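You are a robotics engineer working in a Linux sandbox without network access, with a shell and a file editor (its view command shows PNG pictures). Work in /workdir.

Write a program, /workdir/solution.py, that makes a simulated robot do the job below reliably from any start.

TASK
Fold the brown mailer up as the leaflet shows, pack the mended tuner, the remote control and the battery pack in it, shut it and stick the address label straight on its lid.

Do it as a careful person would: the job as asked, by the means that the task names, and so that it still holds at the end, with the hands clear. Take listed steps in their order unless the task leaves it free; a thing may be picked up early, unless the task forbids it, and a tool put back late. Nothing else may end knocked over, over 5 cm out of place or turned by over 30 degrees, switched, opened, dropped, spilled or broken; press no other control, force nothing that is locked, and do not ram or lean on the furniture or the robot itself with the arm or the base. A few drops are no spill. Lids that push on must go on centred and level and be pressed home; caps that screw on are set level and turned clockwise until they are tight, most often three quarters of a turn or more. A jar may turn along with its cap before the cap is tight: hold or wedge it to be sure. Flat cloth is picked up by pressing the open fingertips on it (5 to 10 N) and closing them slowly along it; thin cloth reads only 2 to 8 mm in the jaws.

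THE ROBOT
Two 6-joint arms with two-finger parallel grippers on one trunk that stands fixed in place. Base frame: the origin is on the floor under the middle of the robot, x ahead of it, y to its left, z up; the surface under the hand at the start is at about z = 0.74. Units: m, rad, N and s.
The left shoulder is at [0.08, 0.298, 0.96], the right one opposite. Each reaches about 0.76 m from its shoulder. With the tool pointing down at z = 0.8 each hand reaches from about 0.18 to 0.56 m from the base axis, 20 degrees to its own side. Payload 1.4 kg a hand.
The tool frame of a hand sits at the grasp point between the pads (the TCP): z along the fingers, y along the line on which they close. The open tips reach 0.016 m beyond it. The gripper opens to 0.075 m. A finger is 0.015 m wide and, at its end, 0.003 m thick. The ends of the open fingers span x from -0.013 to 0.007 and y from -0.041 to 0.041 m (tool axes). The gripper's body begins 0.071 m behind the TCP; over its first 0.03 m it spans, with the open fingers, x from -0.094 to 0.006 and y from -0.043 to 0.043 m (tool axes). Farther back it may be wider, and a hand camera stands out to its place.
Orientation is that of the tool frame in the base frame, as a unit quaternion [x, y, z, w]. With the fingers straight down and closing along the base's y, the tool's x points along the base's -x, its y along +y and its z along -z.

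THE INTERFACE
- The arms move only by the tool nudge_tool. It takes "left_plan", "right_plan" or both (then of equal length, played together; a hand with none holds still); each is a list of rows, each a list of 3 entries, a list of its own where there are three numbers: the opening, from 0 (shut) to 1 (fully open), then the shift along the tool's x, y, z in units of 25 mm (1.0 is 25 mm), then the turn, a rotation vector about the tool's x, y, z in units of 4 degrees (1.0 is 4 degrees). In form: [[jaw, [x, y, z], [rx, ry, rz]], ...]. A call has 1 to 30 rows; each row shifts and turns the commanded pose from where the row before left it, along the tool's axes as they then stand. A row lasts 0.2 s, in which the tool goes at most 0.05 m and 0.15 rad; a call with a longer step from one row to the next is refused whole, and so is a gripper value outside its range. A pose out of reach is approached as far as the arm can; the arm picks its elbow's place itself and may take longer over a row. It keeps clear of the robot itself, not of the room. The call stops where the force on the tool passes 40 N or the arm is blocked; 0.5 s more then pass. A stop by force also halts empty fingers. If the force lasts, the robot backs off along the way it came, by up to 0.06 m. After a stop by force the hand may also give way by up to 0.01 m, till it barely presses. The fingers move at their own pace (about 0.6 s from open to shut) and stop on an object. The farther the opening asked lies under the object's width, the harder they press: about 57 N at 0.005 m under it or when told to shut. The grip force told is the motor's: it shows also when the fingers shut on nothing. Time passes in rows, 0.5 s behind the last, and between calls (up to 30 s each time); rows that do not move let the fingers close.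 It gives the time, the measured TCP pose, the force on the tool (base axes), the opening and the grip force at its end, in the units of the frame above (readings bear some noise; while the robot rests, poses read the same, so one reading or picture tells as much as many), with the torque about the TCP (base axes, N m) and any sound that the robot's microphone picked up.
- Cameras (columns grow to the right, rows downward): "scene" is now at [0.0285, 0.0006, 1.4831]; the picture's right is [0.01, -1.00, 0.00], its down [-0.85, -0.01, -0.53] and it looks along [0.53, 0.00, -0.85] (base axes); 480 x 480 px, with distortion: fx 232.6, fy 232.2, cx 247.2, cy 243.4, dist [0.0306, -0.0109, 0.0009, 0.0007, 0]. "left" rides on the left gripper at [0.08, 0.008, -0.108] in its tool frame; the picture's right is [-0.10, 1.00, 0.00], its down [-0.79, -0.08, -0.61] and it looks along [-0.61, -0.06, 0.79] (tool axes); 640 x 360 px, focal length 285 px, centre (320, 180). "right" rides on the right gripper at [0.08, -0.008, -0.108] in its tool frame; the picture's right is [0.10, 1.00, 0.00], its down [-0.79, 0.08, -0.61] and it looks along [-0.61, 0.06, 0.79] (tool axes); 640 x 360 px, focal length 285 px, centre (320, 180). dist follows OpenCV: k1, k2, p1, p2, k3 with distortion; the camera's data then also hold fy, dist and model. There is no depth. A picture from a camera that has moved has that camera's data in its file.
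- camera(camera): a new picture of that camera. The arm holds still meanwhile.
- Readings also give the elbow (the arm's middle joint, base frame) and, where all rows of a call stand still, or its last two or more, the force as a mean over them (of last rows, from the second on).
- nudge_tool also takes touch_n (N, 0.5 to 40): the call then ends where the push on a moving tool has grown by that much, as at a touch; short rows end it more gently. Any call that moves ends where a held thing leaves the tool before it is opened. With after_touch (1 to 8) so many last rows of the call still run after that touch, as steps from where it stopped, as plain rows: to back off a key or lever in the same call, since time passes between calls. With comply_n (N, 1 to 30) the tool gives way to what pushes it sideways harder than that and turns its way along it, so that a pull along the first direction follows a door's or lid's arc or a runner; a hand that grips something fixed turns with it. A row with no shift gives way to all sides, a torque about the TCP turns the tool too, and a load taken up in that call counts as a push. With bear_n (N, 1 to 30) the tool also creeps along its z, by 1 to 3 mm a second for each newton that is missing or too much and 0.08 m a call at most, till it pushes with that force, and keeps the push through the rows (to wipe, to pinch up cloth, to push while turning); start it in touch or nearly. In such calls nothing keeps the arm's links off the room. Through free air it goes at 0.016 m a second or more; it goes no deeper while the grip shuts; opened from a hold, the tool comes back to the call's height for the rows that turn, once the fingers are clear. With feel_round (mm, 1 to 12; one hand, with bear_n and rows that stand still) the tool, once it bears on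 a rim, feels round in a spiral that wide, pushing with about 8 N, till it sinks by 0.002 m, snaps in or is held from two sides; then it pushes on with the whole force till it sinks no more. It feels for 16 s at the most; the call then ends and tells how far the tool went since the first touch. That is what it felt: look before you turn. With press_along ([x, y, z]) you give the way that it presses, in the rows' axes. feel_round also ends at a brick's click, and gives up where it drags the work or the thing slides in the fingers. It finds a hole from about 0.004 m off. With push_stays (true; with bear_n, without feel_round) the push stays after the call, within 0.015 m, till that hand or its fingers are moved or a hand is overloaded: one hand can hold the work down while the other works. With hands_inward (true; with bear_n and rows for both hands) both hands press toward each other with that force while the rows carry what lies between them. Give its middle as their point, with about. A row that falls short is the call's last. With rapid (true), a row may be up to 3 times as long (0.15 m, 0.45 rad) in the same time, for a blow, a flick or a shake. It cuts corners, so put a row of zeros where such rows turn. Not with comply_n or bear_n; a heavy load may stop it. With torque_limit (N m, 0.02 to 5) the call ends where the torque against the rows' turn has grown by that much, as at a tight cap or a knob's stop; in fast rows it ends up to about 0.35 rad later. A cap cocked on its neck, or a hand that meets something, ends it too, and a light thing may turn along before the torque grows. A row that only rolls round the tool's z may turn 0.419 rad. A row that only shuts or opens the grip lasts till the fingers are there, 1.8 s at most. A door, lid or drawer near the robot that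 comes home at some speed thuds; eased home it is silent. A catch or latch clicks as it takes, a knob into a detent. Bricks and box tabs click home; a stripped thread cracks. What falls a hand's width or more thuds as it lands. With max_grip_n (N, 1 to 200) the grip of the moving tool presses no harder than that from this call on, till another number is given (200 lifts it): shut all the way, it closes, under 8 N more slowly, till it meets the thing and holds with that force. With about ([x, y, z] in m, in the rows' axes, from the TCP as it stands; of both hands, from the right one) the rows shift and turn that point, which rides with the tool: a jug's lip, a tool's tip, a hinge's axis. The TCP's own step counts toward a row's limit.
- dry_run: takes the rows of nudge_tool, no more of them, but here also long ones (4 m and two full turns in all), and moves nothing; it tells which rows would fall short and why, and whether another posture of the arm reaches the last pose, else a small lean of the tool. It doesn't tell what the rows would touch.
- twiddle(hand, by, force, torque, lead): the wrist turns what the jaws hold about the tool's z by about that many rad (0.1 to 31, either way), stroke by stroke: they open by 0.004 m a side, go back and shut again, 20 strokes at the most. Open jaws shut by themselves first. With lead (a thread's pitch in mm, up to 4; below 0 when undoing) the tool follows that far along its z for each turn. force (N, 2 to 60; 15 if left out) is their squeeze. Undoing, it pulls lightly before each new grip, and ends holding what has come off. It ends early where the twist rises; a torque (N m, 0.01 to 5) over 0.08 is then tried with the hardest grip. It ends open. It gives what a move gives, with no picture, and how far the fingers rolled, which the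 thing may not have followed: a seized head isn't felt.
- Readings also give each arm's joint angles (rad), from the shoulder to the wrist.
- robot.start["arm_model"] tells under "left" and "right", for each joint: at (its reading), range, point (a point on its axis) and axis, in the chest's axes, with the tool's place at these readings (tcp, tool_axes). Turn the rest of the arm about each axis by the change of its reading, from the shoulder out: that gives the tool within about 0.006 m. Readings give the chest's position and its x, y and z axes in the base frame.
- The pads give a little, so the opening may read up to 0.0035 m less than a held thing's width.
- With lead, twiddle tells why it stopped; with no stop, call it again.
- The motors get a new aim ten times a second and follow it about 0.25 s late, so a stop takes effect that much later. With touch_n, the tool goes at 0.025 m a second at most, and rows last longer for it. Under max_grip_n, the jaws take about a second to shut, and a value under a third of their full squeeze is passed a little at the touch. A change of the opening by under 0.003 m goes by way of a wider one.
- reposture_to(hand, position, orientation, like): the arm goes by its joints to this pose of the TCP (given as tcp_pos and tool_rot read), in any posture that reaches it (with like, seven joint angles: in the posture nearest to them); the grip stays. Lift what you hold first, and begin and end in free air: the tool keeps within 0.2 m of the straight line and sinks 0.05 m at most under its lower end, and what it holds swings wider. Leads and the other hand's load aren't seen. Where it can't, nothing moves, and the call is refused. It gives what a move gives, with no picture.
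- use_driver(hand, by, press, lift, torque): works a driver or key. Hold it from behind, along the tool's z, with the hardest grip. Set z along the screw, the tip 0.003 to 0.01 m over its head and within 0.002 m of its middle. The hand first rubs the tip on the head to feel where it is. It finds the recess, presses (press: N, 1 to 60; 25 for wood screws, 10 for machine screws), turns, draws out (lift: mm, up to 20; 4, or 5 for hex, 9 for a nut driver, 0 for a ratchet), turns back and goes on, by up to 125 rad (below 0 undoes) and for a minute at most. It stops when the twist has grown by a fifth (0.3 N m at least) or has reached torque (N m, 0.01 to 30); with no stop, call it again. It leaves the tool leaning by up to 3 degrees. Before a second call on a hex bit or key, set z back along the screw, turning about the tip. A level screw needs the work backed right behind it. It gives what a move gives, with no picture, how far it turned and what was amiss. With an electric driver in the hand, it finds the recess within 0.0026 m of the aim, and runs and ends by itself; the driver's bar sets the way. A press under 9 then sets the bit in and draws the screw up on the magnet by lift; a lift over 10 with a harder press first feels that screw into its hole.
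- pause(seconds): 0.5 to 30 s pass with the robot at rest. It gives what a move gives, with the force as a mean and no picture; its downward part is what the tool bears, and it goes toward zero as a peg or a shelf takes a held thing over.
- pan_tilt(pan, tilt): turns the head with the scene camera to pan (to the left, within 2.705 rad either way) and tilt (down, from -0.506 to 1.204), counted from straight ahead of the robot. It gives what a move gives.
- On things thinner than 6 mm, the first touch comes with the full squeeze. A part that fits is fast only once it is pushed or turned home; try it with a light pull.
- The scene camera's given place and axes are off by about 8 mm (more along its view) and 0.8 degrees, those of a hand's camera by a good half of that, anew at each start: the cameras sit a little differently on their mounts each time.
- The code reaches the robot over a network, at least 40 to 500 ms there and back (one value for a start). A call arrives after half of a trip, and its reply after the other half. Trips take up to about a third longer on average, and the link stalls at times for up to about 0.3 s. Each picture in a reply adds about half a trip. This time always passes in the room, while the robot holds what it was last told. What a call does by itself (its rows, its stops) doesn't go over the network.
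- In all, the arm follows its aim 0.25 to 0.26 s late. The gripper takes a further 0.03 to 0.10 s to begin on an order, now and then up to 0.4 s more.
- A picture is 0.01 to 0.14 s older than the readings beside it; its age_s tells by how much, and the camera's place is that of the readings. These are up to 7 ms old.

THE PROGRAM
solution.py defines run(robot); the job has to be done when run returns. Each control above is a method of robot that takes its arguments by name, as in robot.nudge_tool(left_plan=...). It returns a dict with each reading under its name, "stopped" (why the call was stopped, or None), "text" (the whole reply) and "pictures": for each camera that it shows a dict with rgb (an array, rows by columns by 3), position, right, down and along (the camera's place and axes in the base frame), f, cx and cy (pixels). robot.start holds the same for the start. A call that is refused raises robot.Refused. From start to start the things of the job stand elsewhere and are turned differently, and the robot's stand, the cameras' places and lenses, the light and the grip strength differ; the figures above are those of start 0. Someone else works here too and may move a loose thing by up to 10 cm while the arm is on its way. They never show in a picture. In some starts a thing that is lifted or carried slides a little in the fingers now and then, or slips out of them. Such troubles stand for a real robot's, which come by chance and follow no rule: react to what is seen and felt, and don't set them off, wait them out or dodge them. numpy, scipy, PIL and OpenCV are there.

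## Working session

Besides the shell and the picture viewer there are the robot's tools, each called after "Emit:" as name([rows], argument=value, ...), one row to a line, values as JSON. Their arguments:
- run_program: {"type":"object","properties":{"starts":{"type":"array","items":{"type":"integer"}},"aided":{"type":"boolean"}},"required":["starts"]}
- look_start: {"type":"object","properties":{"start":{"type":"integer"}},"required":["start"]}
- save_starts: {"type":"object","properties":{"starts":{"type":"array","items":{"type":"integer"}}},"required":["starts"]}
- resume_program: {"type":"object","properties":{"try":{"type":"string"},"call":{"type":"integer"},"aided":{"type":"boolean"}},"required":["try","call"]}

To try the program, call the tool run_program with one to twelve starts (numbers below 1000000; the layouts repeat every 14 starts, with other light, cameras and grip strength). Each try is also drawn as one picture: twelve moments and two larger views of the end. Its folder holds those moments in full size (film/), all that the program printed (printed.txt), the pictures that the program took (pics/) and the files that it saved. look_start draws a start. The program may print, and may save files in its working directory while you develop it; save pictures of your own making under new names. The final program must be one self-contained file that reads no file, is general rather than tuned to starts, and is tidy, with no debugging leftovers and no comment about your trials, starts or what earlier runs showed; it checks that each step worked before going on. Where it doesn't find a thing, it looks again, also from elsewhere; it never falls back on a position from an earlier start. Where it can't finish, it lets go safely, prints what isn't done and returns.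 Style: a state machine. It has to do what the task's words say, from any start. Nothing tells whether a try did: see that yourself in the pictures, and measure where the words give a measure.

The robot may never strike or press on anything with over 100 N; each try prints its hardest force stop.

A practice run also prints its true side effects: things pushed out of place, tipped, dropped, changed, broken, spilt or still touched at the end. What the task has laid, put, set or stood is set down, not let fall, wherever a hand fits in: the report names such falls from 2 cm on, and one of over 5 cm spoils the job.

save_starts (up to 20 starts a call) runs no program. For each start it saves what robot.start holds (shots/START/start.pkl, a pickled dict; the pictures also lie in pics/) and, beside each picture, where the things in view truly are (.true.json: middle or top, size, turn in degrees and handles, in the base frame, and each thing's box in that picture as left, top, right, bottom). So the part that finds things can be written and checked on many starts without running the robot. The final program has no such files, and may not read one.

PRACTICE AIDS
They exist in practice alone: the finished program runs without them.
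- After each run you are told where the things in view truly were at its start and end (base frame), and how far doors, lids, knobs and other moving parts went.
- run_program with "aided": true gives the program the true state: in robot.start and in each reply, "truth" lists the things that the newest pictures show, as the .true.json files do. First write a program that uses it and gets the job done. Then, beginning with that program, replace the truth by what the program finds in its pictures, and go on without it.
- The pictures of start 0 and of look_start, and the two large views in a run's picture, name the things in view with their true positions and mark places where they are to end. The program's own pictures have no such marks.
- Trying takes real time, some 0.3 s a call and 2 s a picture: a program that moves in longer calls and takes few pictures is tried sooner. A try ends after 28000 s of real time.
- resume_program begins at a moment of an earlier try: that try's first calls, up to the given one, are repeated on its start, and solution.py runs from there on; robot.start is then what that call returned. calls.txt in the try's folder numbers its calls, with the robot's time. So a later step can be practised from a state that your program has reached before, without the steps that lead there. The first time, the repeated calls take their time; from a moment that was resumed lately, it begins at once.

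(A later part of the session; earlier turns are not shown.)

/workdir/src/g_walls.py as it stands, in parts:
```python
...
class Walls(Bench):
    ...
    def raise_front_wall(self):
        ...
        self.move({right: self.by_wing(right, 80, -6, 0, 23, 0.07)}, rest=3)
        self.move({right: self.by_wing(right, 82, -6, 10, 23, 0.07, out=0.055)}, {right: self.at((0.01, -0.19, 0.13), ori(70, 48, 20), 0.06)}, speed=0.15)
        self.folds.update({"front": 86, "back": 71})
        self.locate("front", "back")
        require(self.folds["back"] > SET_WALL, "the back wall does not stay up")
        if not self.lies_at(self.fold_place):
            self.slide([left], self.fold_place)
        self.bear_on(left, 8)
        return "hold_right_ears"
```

```bash
cd /workdir && g(){ sed -n "/## $2/,/## FAILED/p" runs/099_start$1/log.txt | sed '/## FAILED/q' | grep -v "left the tool" | cut -c1-150; }; g 39 raise_side | tail -17; echo; g 41 square_back_wall | grep -v "LOOK.*fold_ear+8"
```

```text
#266 raise_side+27: (417,-22)y13 lo=81 lt=-20 li=-12 | le(4,5,4)F(-3,10,-1)
   !! miss left 2 [  5  47 153 -82  45  61]
#267 raise_side+28: (417,-22)y13 F=89 lo=49 lt=-5 li=0 | le(-4,2,-6)F(1,-1,1)
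## roll_side call 267 t 466 11:41:03
   !! miss left 3 [ -5  44 158 -82  36  57]
#268 roll_side+16: (417,-21)y12 lo=54 | le(-2,1,-1)F(1,-2,-4)
   LOOK#272 roll_side+17 q0.42 0.4s mv(1,0,-0) err(-2,0,0.7) lo=55/54
   !! miss left 3 [ 27  18 144 -32  76  56]
#273 roll_side+18: (429,-38)y10 lo=90 lt=-13 li=-5 lw=66 | le(4,31,-17)F(-3,16,6)
   LOOK#277 roll_side+20 q0.29 2.5s mv(7,-20,-2) err(-2,-1,0.2) Lid=8 lt=78/-13 lw=0/66
   !! stopped in row 9 (left hand): the force on the tool passed its limit at 40 N (the readings are from after the stop); the commanded pose is now t
#281 roll_side+21: (432,-41)y9 lfe=96 lbe=96 lt=20 li=10 | le(-4,54,10)F(-4,15,15)
   !! left hand out of reach, approached as far as the arm can: row 4 (row 4: the arm would meet the other arm; short by 0.003 m and 0.052 rad)
#283 roll_side+22: (432,-41)y9 lt=31 li=7 | le(-2,30,34)F(0,1,3)
#284 roll_side+23: (432,-41)y9 lfe=95 lbe=94 lt=30 li=8 | le(-7,23,8)F(1,3,3)
roll_side: the inner wall did not come down against the ears
## FAILED roll_side

## square_back_wall call 179 t 275 11:35:00
#180 square_back_wall+7: (439,64)y6 rbe=84 | le(-2,-1,-3)F(-4,-2,0)
   LOOK#184 square_back_wall+8 q0.42 0.6s mv(-4,-0,2) err(1,0,0.5) F=92/92 B=64/65
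#185 square_back_wall+10: (439,64)y6  | le(-1,1,-5)F(-6,-1,0)
#186 square_back_wall+11: (433,67)y9 t1 B=79 rbe=82 lw=4 | le(1,5,-7)F(5,0,-2)w6.0
   LOOK#190 square_back_wall+14 q0.44 0.4s mv(-8,3,3) err(0,-0,0.6) B=81/79 Lid=8 lw=-3/4
#191 square_back_wall+17: (431,68)y10 t1 rfe=89 | le(11,7,-4)F(7,4,-2)w6.0
   LOOK#195 square_back_wall+14 q0.41 0.4s mv(-2,1,1) err(-1,-1,0.3) B=80/80 Lid=14 lw=-4/4
#196 square_back_wall+17: (428,69)y12 t2 B=82 rfe=91 rbe=83 ro=2 | le(19,8,-1)F(7,4,0)w6.2
   LOOK#200 square_back_wall+14 q0.37 0.4s mv(-2,5,0) err(0,3,-1.3) B=82/82 lw=-6/3
#204 square_back_wall+17: (423,68)y14 t2 F=90 B=92 rfe=95 rbe=90 lw=0 | le(16,9,-2)F(4,3,-2)w6.0
#205 square_back_wall+18: (416,63)y16 t2 F=77 rfe=93 lw=-2 | re(5,-2,3)F(0,-1,11)w6.0
#206 square_back_wall+19: (415,62)y17 t1 F=75 rfe=97 rbe=96 lw=-4 | re(5,2,3)F(-2,-1,12)w2.0
#207 square_back_wall+21: (415,62)y17 ro=1 | le(-3,-1,-3)F(3,2,-1) re(4,3,3)F(-3,-1,12)w2.0
#208 square_back_wall+22: (415,62)y17  | le(-1,0,-2)F(-4,1,0)
   LOOK#212 square_back_wall+23 q0.36 0.5s mv(-15,-8,7) err(-1,-1,0.9) F=93 B=87/92 Lid=9
## raise_side call 212 t 308 11:36:23
   !! left hand out of reach, approached as far as the arm can: row 14 (row 14: the arm would meet the robot's body; short by 0.008 m and 0.07 rad)
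   !! miss left 18 [ -3   5 169 -25  54  32]
#214 fold_ear+7: (415,62)y17  | le(69,9,10)F(0,2,2)
   !! miss left 14 [  7  10 169 -39  62  44]
#220 fold_ear+9: (415,62)y17 lfe=-2 | le(35,-9,-6)F(0,-1,-2)
   !! miss left 8 [  6  41 148 -55  34  51]
#221 fold_ear+10: (415,62)y17  | le(-12,3,-5)F(2,2,2)
#222 fold_ear+11: (415,62)y17  | le(-1,1,1)F(2,-1,-4)
   LOOK#226 fold_ear+13 q0.39 0.5s mv(1,0,-0) err(1,-1,0.8) lfe=87/-2
#227 fold_ear+7: (415,62)y17  | le(1,0,1)F(-4,1,2)
#232 fold_ear+9: (415,62)y17  | le(-2,-1,-1)F(3,0,-2)
#233 fold_ear+10: (413,58)y19 lfe=5 rfe=101 lbe=164 | le(-8,4,-1)F(-4,8,7)
#234 fold_ear+11: (413,58)y19 lfe=1 lbe=86 | le(4,-2,2)F(-1,-1,-2)
   LOOK#238 fold_ear+13 q0.36 0.5s mv(-3,-3,1) err(1,0,0.2) lbe=87/86
#239 raise_side+19: (413,58)y19 F=74 rbe=98 | le(-4,-1,-3)F(-4,-1,0)
   LOOK#243 raise_side+20 q0.38 0.4s mv(1,2,-0) err(1,2,-0.2) 
#244 raise_side+21: (411,49)y18 t15 rfe=87 rbe=90 ro=15 | re(-1,-5,2)F(3,1,8)w2.0
#245 raise_side+22: (411,49)y18 t15  | le(-4,2,-4)F(1,2,2)
#246 raise_side+23: (413,36)y23 t3 rfe=103 rbe=97 lo=2 lt=30 li=10 ro=3 | le(-4,11,-17)F(1,10,-3) re(6,-14,3)F(-3,-7,13)w2.4
   LOOK#250 raise_side+25 q0.26 2.7s mv(-4,-28,3) err(4,-5,-1.6) B=97/92 lo=7/2
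raise_side: the finger did not get under the side
## FAILED raise_side
```

```bash
cd /workdir && for r in 099_start31 099_start32 099_start33 099_start35 099_start36 099_start38 099_start39 091_start0 091_start9 091_start12; do echo == $r; sed -n "/hold_right_ears+7/,/## raise_side/p" runs/$r/log.txt | sed '/## raise_side/q' | grep -E "hold_right_ears\+(8|9)|square_back_wall\+(11|17|18|19):" | sed 's/square_back_wall//; s/hold_right_ears/h/' | cut -d' ' -f2- | cut -c1-90; done
```

```text
== 099_start31
h+8: (438,-40)y0 B=66 rfe=87 rbe=86 | re(-2,-3,-5)F(-2,-3,2)w6.0
h+9: (438,-40)y0 B=64 | re(4,-2,1)F(2,1,10)w6.0
+11: (429,-34)y5 t2 B=70 rfe=88 lw=9 | le(10,11,-8)F(7,3,-2)w6.0
+17: (426,-33)y6 t3 F=92 B=73 rbe=81 ro=2 | le(20,13,-4)F(7,4,0)w6.2
+17: (421,-31)y9 t4 B=76 | le(32,17,0)F(9,5,0)w6.6
+17: (416,-30)y11 t5 B=78 rfe=90 rbe=80 | le(44,19,2)F(10,5,-2)w7.0
+18: (399,-44)y13 t1 B=92 rfe=94 rbe=90 lw=0 | re(-5,-7,-3)F(-2,-2,11)w6.2
+19: (401,-41)y12 t1 rbe=92 lw=4 | re(-6,-3,-4)F(-6,-5,14)w2.4
== 099_start32
h+8: (440,9)y2 B=62 rfe=82 rbe=82 | re(0,-5,-2)F(-3,-3,2)w6.7
h+9: (440,9)y2  | re(1,-4,-2)F(3,0,9)w6.4
+11: (432,11)y7 F=88 B=80 Lid=8 rfe=87 rbe=83 lw=3 | le(4,5,-6)F(5,1,-2)w5.5
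+17: (429,11)y8 t1 B=86 rfe=90 rbe=87 | le(7,3,-1)F(5,2,-1)w5.5
+17: (426,11)y9 t1 B=88 Lid=7 rfe=88 rbe=85 lw=2 | le(8,4,0)F(5,2,-2)w5.8
+17: (424,10)y10 t1 B=89 rfe=93 rbe=90 lw=0 | le(10,4,0)F(5,2,-2)w5.5
+18: (421,9)y11 t1 Lid=5 rfe=90 lw=-1 | re(-3,3,-1)F(-1,1,10)w6.4
+19: (421,9)y11 rfe=92 rbe=91 | re(-3,3,-2)F(-4,-1,11)w2.0
== 099_start33
h+8: (442,-41)y0 B=62 rfe=85 rbe=84 | re(0,-3,-2)F(-1,-1,2)w7.2
h+9: (442,-41)y0  | re(-2,-5,-2)F(2,-1,11)w7.2
+11: (441,-40)y1 B=88 lw=2 | le(2,3,-6)F(5,1,-1)w4.9
+18: (441,-40)y1  | re(-3,-4,-3)F(-2,0,11)w7.2
+19: (443,-40)y-1 rfe=87 rbe=87 lw=6 | re(-3,-2,-2)F(-1,0,13)w2.3
== 099_start35
h+8: (437,-12)y2 B=65 rfe=84 rbe=83 | re(1,-4,-1)F(-2,-3,2)w7.6
h+9: (437,-12)y2 B=63 rbe=84 | re(3,-3,1)F(0,-1,12)w7.6
+11: (433,-10)y4 t1 B=86 rfe=86 rbe=86 lw=12 | le(5,5,-6)F(5,2,-2)w6.1
+18: (432,-10)y5 B=88 rfe=88 rbe=88 lw=7 | re(0,0,0)F(-2,0,12)w7.6
+19: (431,-9)y5  | re(0,0,0)F(-3,-1,12)w2.3
== 099_start36
h+8: (448,-10)y3 B=59 rfe=88 rbe=85 | re(2,-3,-2)F(-2,-2,2)w7.5
h+9: (448,-10)y3  | re(3,-1,2)F(3,-1,10)w7.5
+11: (442,-8)y6 t1 B=84 rfe=90 rbe=88 lw=5 | le(1,3,-7)F(6,2,-2)w5.8
+17: (440,-8)y7 t1 B=88 rbe=87 | le(0,4,-6)F(3,1,-2)w5.8
+18: (439,-8)y7 t2 rfe=88 rbe=88 ro=2 lw=3 | re(-2,4,0)F(-1,0,9)w7.5
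+19: (438,-8)y7 rfe=89 rbe=90 | re(-2,3,0)F(-3,0,10)w2.0
== 099_start38
h+8: (440,61)y6 B=65 rfe=82 rbe=82 | re(-1,-5,-3)F(-3,-4,2)w6.2
h+9: (440,61)y6 rbe=83 | re(1,-2,-1)F(2,0,9)w6.2
+11: (436,63)y8 t1 B=79 rbe=80 lw=5 | le(2,4,-8)F(6,2,-2)w5.5
+17: (435,63)y9 t1 Lid=7 | le(10,6,-6)F(7,4,-2)w5.9
+17: (433,64)y10 t2 B=82 | le(18,7,-2)F(8,4,-1)w6.2
+17: (430,65)y11 t3 B=84 rfe=86 | le(22,9,-2)F(7,6,1)w6.2
+18: (421,61)y13 t1 B=92 rfe=90 rbe=85 lw=-1 | re(0,-1,-2)F(0,-2,10)w6.6
+19: (421,59)y12 t1 rfe=94 rbe=93 | re(-2,2,-2)F(-3,-1,11)w2.3
== 099_start39
h+8: (441,-14)y2 B=63 rfe=83 rbe=83 | re(0,-3,-2)F(-2,-3,2)w6.0
h+9: (441,-14)y2  | re(2,-3,1)F(1,-2,11)w6.1
+11: (436,-12)y5 t1 B=77 rbe=81 lw=7 | le(9,7,-9)F(6,1,-3)w5.6
+17: (435,-11)y6 t1 B=79 | le(14,8,-6)F(6,3,-2)w5.9
+17: (431,-10)y7 t2 B=80 rbe=80 ro=1 | le(19,10,-3)F(8,5,-2)w6.1
+17: (427,-8)y10 t2 B=81 rfe=87 | le(27,14,-2)F(8,5,0)w6.2
+18: (423,-11)y10 B=92 rfe=89 rbe=86 lw=1 | re(0,1,-1)F(0,-1,9)w6.1
+19: (423,-12)y10 rfe=91 rbe=91 | re(0,4,-1)F(-2,-1,13)w2.1
== 091_start0
h+8: (450,12)y4 B=60 rfe=84 rbe=83 | re(-2,-3,-4)F(-3,-4,1)w7.0
h+9: (450,12)y4  | re(1,-4,2)F(0,0,10)w7.3
+11: (446,13)y6 t1 B=85 Lid=-5 rfe=88 rbe=87 lw=6 | le(2,4,-6)F(2,0,-2)w6.2
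+17: (443,14)y7 t1 B=90 rfe=87 rbe=85 | le(3,5,-5)F(6,3,0)w6.2
+18: (443,14)y7 t1 rbe=88 ro=1 lw=4 | re(1,2,0)F(-2,0,10)w7.6
+19: (443,15)y7 t1 Lid=-6 rfe=89 rbe=89 | re(1,2,0)F(-3,-2,11)w2.2
== 091_start9
== 091_start12
h+8: (443,-40)y1 B=63 rfe=85 rbe=84 | re(-1,-4,-1)F(-3,-3,2)w7.7
h+9: (443,-40)y1  | re(-1,-5,0)F(1,0,12)w7.7
+11: (442,-38)y1 B=88 Lid=-6 rbe=85 lw=8 | le(4,2,-6)F(6,2,-1)w6.2
+17: (440,-37)y2 t1 B=90 rbe=84 | le(4,3,-4)F(6,1,-2)w6.2
+18: (439,-37)y2 rfe=86 rbe=86 lw=6 | re(-3,1,-1)F(-2,-1,10)w7.7
+19: (439,-37)y2 rfe=89 rbe=89 | re(-4,1,-1)F(-1,0,10)w2.2
```

```bash
cd /workdir && wc -l src/*.py | tail -90 | grep -v exp
```

```text
   348 src/a_motion.py
    44 src/b_cam.py
   243 src/c_blank.py
    50 src/d_mailer.py
   196 src/d_track.py
    52 src/d_wares.py
   152 src/dev.py
   162 src/e_bench.py
   188 src/g_walls.py
   216 src/h_sides.py
   289 src/i_goods.py
   151 src/j_lid.py
   119 src/k_label.py
    45 src/kin.py
   103 src/z_machine.py
  2433 total
```

```bash
cd /workdir && cat src/a_motion.py
```

```text
import re
from collections import Counter, namedtuple
from contextlib import suppress

import cv2
import numpy as np
from scipy import ndimage
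from scipy.optimize import least_squares
from scipy.spatial import KDTree
from scipy.spatial.transform import Rotation

# ---------------------------------------------------------------- geometry

X, Y, Z = np.eye(3)
HANDS = ("left", "right")
DOWN = np.diag([-1.0, 1.0, -1.0])
TIP = np.array([0.0, 0.0, 0.016])  # end of the fingers in the tool frame
JAW_MAX = 0.075


def vec(*v):
    return np.array(v, float)


def unit(v):
    return np.asarray(v, float) / np.linalg.norm(v)


def expm(w):
    return cv2.Rodrigues(np.asarray(w, float))[0]


def logm(R):
    return Rotation.from_matrix(R).as_rotvec()


def rot(axis, deg):
    return expm(unit(axis) * np.radians(deg))


def sind(deg):
    return np.sin(np.radians(deg))


def cosd(deg):
    return np.cos(np.radians(deg))


def wrap(deg, period=360.0):
    return (deg + period / 2) % period - period / 2


def ori(yaw=0.0, pitch=0.0, roll=0.0):
    """Fingers down, leaned by pitch toward the heading yaw, then rolled about themselves."""
    return rot(Z, yaw) @ rot(Y, -pitch) @ DOWN @ rot(Z, roll)


def corners(low, high):
    return np.stack(np.meshgrid(*zip(low, high)), -1).reshape(-1, len(low))


def rod(a, b, radius):
    """Points that span a rod with round ends."""
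    ball = radius * np.array([unit(np.subtract(way, 1)) for way in np.ndindex(3, 3, 3) if way != (1, 1, 1)])
    return np.vstack([a + ball, b + ball])


def newton_step(misses, x, size=1e-5):
    """One Gauss-Newton step toward the least squares of misses(x)."""
    r = misses(x)
    J = np.array([misses(x + size * e) - r for e in np.eye(len(x))]).T / size
    return x - np.linalg.lstsq(J, r, rcond=None)[0]


class Failed(Exception):
    """A step did not work."""


def require(condition, otherwise):
    if not condition:
        raise Failed(otherwise)


# ---------------------------------------------------------------- arms

JOINTS = [0, 1, 3, 4, 5, 6]
STIFFNESS = vec(80, 80, 80, 10, 10, 10)  # N m / rad
LAG = vec(0, 0, 0, 0.45, 0.45, 0.45)  # rows by which the wrist follows later than the arm
PLAY = np.radians([0.22, 0.09, 0.0, 0.04, 0.09, 0.08])  # by which a link trails its motor
# An arm's errors: link angles minus motor readings (6), shift of the tool (3), shift and turn of the camera's mount (6).
ERROR_GUESS = np.r_[np.radians([0.0, 0.0, 0.4, 0.0, 0.0, 0.0]), np.zeros(9)]
ERROR_SPREAD = np.r_[np.radians([0.5, 0.5, 0.5, 3.0, 3.0, 3.0]), [0.002] * 3, [0.004] * 3, [0.008] * 3]
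MIDDLE_POSTURE = vec(0.0, 0.55, 1.5, 0.9, 1.57, 0.0)
LIMIT_MARGIN = 0.10
MOST_STRAIN = vec(0.098, 0.28)  # m, rad; a hand that trails its aim by much more counts as blocked
WRIST, CAMERA = vec(-0.044, 0, -0.185), vec(0.08, 0, -0.124)  # from the fingertips, in the tool's axes
FINGER = (((0.007, 0), (-0.007, 0), (-0.04, 0.037), (-0.06, 0.051), (-0.06, 0.085), (0.007, 0.085)),  # x and depth behind the tip
          ((-0.06, 0.051), (-0.094, 0.062), (-0.094, 0.085), (-0.06, 0.085)))


def off_beam(p, R):
    """The nearest place ahead of p at which a hand's camera and wrist clear the beam that carries the arms."""
    needs = [0.15 + np.sqrt(radius ** 2 - max(0, z - 0.89) ** 2) - x
             for (x, _, z), radius in ((p + R @ CAMERA, 0.043), (p + R @ WRIST, 0.062)) if z < 0.89 + radius]
    return p + max([0, *needs]) * X


class Pose:
    """Where the fingertips are to be, the opening, and the force that they are to exert."""

    def __init__(self, p, R, jaw=0.0, push=(0, 0, 0)):
        self.p, self.R, self.jaw, self.push = np.array(p, float), R, jaw, np.array(push, float)

    def but(self, by=(0, 0, 0), jaw=None, push=(0, 0, 0)):
        return Pose(self.p + by, self.R, self.jaw if jaw is None else jaw, push)

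    def toward(self, other, s):
        return Pose(self.p + s * (other.p - self.p), self.R @ expm(s * logm(self.R.T @ other.R)),
                    self.jaw + s * (other.jaw - self.jaw), self.push + s * (other.push - self.push))


class Arm:
    def __init__(self, start, hand):
        model, chest = start["arm_model"][hand], np.array(start["chest position"])
        self.hand = hand
        self.side = 1 if hand == "left" else -1
        self.q0 = np.array(model["at"])[JOINTS]
        self.limits = np.array(model["range"])[JOINTS] + [LIMIT_MARGIN, -LIMIT_MARGIN]
        self.limits[2, 0] = 0.42  # the elbow stays bent
        self.points = np.array(model["point"])[JOINTS] + chest
        self.axes = np.array([unit(model["axis"][j]) for j in JOINTS])
        self.R0 = Rotation.from_matrix(np.array(model["tool_axes"]).T).as_matrix()
        self.p0 = np.array(model["tcp"]) + chest + self.R0 @ TIP
        self.read(start)
        self.sent, self.aim_known = Pose(self.p0 - self.R0 @ TIP, self.R0, self.width), True
        self.way = np.zeros(6)
        self.set_errors(ERROR_GUESS)
        self.miss = 0.0
        self.q_goal = self.drawn = self.q.copy()
        self.goal = Pose(*self.true_fk(self.q)[:2], self.width)

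    def read(self, reply):
        self.q = np.array(reply[self.hand + "_joint angles"])[JOINTS]
        self.width = reply[self.hand + "_gripper_width"]
        self.force = np.array(reply[self.hand + "_ft_force"])

    def aim_is_reading(self, reply):
        self.sent = Pose(reply[self.hand + "_tcp_pos"], Rotation.from_quat(reply[self.hand + "_tool_rot"]).as_matrix(), self.sent.jaw)
        self.aim_known = False

    def chain(self, q):
        """Fingertip place and tool axes, and a point and the direction of each joint's axis."""
        R, t = np.eye(3), np.zeros(3)
        points, axes = np.zeros((6, 3)), np.zeros((6, 3))
        for i in range(6):
            points[i], axes[i] = R @ self.points[i] + t, R @ self.axes[i]
            R = R @ expm(self.axes[i] * (q[i] - self.q0[i]))
            t = points[i] - R @ self.points[i]
        return R @ self.p0 + t, R @ self.R0, points, axes

    def fk(self, q):
        """Fingertip place, tool axes and Jacobian as the robot itself reckons them."""
        p, R, points, axes = self.chain(q)
        a, r = axes.T, (p - points).T
        return p, R, np.concatenate([a[[1, 2, 0]] * r[[2, 0, 1]] - a[[2, 0, 1]] * r[[1, 2, 0]], a])

    def set_errors(self, errors):
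        self.errors, self.offset, self.mount = errors, errors[:6], errors[9:]
        self.shift = errors[6:9] + self.fk(MIDDLE_POSTURE)[0] - self.fk(MIDDLE_POSTURE + self.offset)[0]

    def true_fk(self, q):
        p, R, J = self.fk(q + self.offset)
        return p + self.shift, R, J

    def solve(self, p, R, q=None):
        """Joint readings that bring the fingertips to a pose, and by how much they miss it."""
        q = (self.q_goal if q is None else q).copy()
        weight = vec(1, 1, 1, 0.1, 0.1, 0.1)
        for _ in range(60):
            pc, Rc, J = self.true_fk(q)
            e = weight * np.r_[p - pc, logm(R @ Rc.T)]
            J = weight[:, None] * J
            dq = np.linalg.solve(J.T @ J + 2e-5 * np.eye(6), J.T @ e)
            stuck = ((q <= self.limits[:, 0]) & (dq < 0)) | ((q >= self.limits[:, 1]) & (dq > 0))
            if stuck.any():
                J[:, stuck] = 0
                dq = np.linalg.solve(J.T @ J + 2e-5 * np.eye(6), J.T @ e)
            if np.abs(dq).max() < 1e-4:
                break
            q = np.clip(q + dq * min(1.0, 0.3 / np.abs(dq).max()), *self.limits.T)
        return q, np.linalg.norm(e)

    def reaches(self, pose):
        """Whether the hand can take a pose, clear of the beam that carries the arms."""
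        wrist, camera = pose.p + pose.R @ WRIST, pose.p + pose.R @ CAMERA
        return wrist[0] > 0.215 and camera[0] > 0.19 and self.solve(pose.p, pose.R, self.facing(pose.p))[1] < 0.001

    def facing(self, p):
        """The middle posture, turned toward a point."""
        return MIDDLE_POSTURE + np.radians([self.bearing(p), 0, 0, 0, 0, 0])

    def bearing(self, p):
        return np.degrees(np.arctan2(p[1] - self.points[0, 1], p[0] - self.points[0, 0]))

    def friction(self, q):
        """How far each joint trails its aim (rad); the shoulder's share grows with its load."""
        shoulder = np.clip(0.0165 + 0.016 * np.sin(q[1]), 0.010, 0.031)
        return vec(0.005, shoulder, 0.0175, 0.015, 0.0125, 0.0125) + PLAY

    @property
    def now(self):
        return Pose(*self.true_fk(self.q - PLAY * self.way)[:2], self.goal.jaw)

    def parts(self):
        """The arm as it stands, as convex clouds of points."""
        p, R, points, axes = self.chain(self.q + self.offset)
        wrist = p + R @ WRIST
        shoulder, elbow, forearm = [point + axes[3] * (axes[3] @ (wrist - point)) for point in points[1:4]]
        hand = [[(x, s * (self.width / 2 + thick), -d) for x, d in profile for thick in (0, 0.003 + 0.28 * d)] for s in (1, -1) for profile in FINGER]
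        hand += [corners((-0.096, -0.05, -0.125), (0.008, 0.05, -0.075)), rod(WRIST, vec(-0.044, 0, -0.13), 0.036),
                 rod(vec(-0.02, 0, -0.138), CAMERA, 0.014), rod(CAMERA, CAMERA + [0.01, 0, -0.015], 0.028)]
        parts = [p + np.array(part) @ R.T for part in hand]
        parts += [rod(wrist, wrist + self.side * 0.07 * axes[4], 0.042), rod(wrist, forearm, 0.048), rod(forearm, elbow, 0.05), rod(elbow, shoulder, 0.06)]
        return [part + self.shift for part in parts]

    def aims(self, poses, lead):
        """Aims for a run of poses; each joint's aim leads by its friction and by the push asked for."""
        aims = []
        if not self.goal.push.any():
            self.drawn = self.q - PLAY * self.way
        for pose in poses:
            q, miss = self.solve(pose.p, pose.R)
            self.miss = max(self.miss, miss)
            J = self.fk(q)[2]
            give = J[:3].T @ pose.push / STIFFNESS
            give /= max(1.0, *np.linalg.norm((J @ give).reshape(2, 3), axis=1) / MOST_STRAIN)
            change = q + 0.2 * give - self.drawn
            moving = np.abs(change) > 0.002
            self.way = np.where(moving, np.sign(change), self.way)
            self.drawn = self.drawn + change * moving
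            aim = np.clip(q + lead * self.way * self.friction(q) + give + LAG * (q - self.q_goal), *(self.limits + [-0.03, 0.03]).T)
            p, R, _ = self.fk(aim)
            aims.append(Pose(off_beam(p, R) - R @ TIP, R, pose.jaw))
            self.q_goal, self.goal = q, pose
        return aims

    def row(self, aim):
        shift = self.sent.R.T @ (aim.p - self.sent.p)
        turn = np.degrees(logm(self.sent.R.T @ aim.R))
        self.sent = aim
        return [float(np.clip(aim.jaw / JAW_MAX, 0, 1)), (shift / 0.025).tolist(), (turn / 4).tolist()]


def between(first, keys, shift, turn, load=np.inf):
    """Fills in steps between keys, each {arm: Pose}, so that none is longer than the bounds."""
    last, steps = dict(first), []
    for key in keys:
        n = 1
        for arm, pose in key.items():
            was = last[arm]
            size = max(np.linalg.norm(pose.p - was.p) / shift, np.linalg.norm(logm(was.R.T @ pose.R)) / turn,
                       np.linalg.norm(pose.push - was.push) / load)
            n = max(n, int(np.ceil(size - 1e-6)))
        steps += [{arm: was.toward(key.get(arm, was), i / n) for arm, was in last.items()} for i in range(1, n + 1)]
        last.update(key)
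    return steps


class Body:
    def __init__(self, robot):
        self.robot = robot
        self.arms = {hand: Arm(robot.start, hand) for hand in HANDS}
        self.left, self.right = self.arms["left"], self.arms["right"]
        self.both = (self.left, self.right)
        self.reply = robot.start
        self.clicks, self.still = 0, False

    def other(self, arm):
        return self.right if arm is self.left else self.left

    def take(self, reply):
        self.reply = reply
        self.clicks += sum(line.count("click") for line in reply["text"].splitlines() if line.startswith("heard"))
        for arm in self.both:
            arm.read(reply)
            if "commanded pose is now the measured one" in reply["text"] or arm.hand + " hand out of reach" in reply["text"]:
                arm.aim_is_reading(reply)

    def agree_on_aims(self):
        """After a stop or a row that fell short the robot's aim is known only roughly, so it is set anew."""
        for arm in self.both:
            if not arm.aim_known:
                with suppress(self.robot.Refused):
                    reply = self.robot.reposture_to(hand=arm.hand, position=arm.sent.p.tolist(), like=self.reply[arm.hand + "_joint angles"],
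                                                    orientation=Rotation.from_matrix(arm.sent.R).as_quat().tolist())
                    arm.aim_known = True
                    self.take(reply)

    def move(self, *keys, speed=0.12, rest=1, lead=1.0, **options):
        """Goes through keys, each {arm: Pose}; the arms of one key arrive together."""
        arms = [arm for arm in self.arms.values() if any(arm in key for key in keys)]
        steps = between({arm: arm.goal for arm in arms}, keys, 0.2 * speed, min(0.1, 0.02 + speed), min(2.5, 40 * speed))
        steps += steps[-1:] * rest
        for i in range(0, len(steps), 26):
            aims = zip(*[arm.aims([step[arm] for step in steps[i:i + 26]], lead) for arm in arms])
            self.play([dict(zip(arms, aim)) for aim in aims], options)

    def settle(self):
        """Waits till the arms have stopped swinging."""
        for _ in range(5):
            if self.still:
                return
            before = [arm.q for arm in self.both]
            self.take(self.robot.pause(seconds=0.5))
            self.still = np.allclose(before, [arm.q for arm in self.both], atol=0.0065)

    def catch_up(self, arms, within=0.004):
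        """Hands that friction has held back pull harder, till they are level with their goals."""
        for _ in range(3):
            behind = {arm: (arm.goal.p - arm.now.p) * [1, 1, 0] for arm in arms}
            if max(np.linalg.norm(lag) for lag in behind.values()) < within:
                return
            self.move({arm: arm.goal.but(push=arm.goal.push + np.clip(170 * lag, -3, 3)) for arm, lag in behind.items()}, speed=0.03)

    def grip(self, arms, jaw, force=200, rest=3):
        """Sets the opening of some hands, which otherwise go on as they are."""
        self.move({arm: arm.goal.but(jaw=jaw, push=arm.goal.push) for arm in arms}, rest=rest, max_grip_n=force)

    def play(self, aims, options):
        """Sends aims as rows. Goes on gently after the fingers have lost touch, and once after a jolt; any other stop fails the step."""
        self.still, jolts = False, 0
        while aims:
            before = {arm: arm.sent for arm in self.both}
            aims = between({arm: arm.sent for arm in aims[0]}, aims, 0.049, 0.148)
            plans = {arm.hand + "_plan": [arm.row(aim[arm]) for aim in aims[:30]] for arm in aims[0]}
            self.take(self.robot.nudge_tool(**plans, **options))
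            stopped, stop = self.reply["stopped"], re.search(r"stopped in row (\d+).*(left the tool|passed its limit)", self.reply["text"])
            self.agree_on_aims()
            jolts += bool(stop) and stop[2] != "left the tool"
            if stop and jolts < 2:
                aims = [{**before, **aim} for aim in aims[int(stop[1]) - 1:]]
                aims[:1] = between({arm: arm.sent.but(jaw=aim.jaw) for arm, aim in aims[0].items()}, aims[:1], 0.007, 0.06)
            elif stopped:
                for arm in self.both:
                    arm.q_goal, arm.goal = arm.q.copy(), arm.now
                raise Failed(f"the arms were {stopped}")
            else:
                aims = aims[30:]
```

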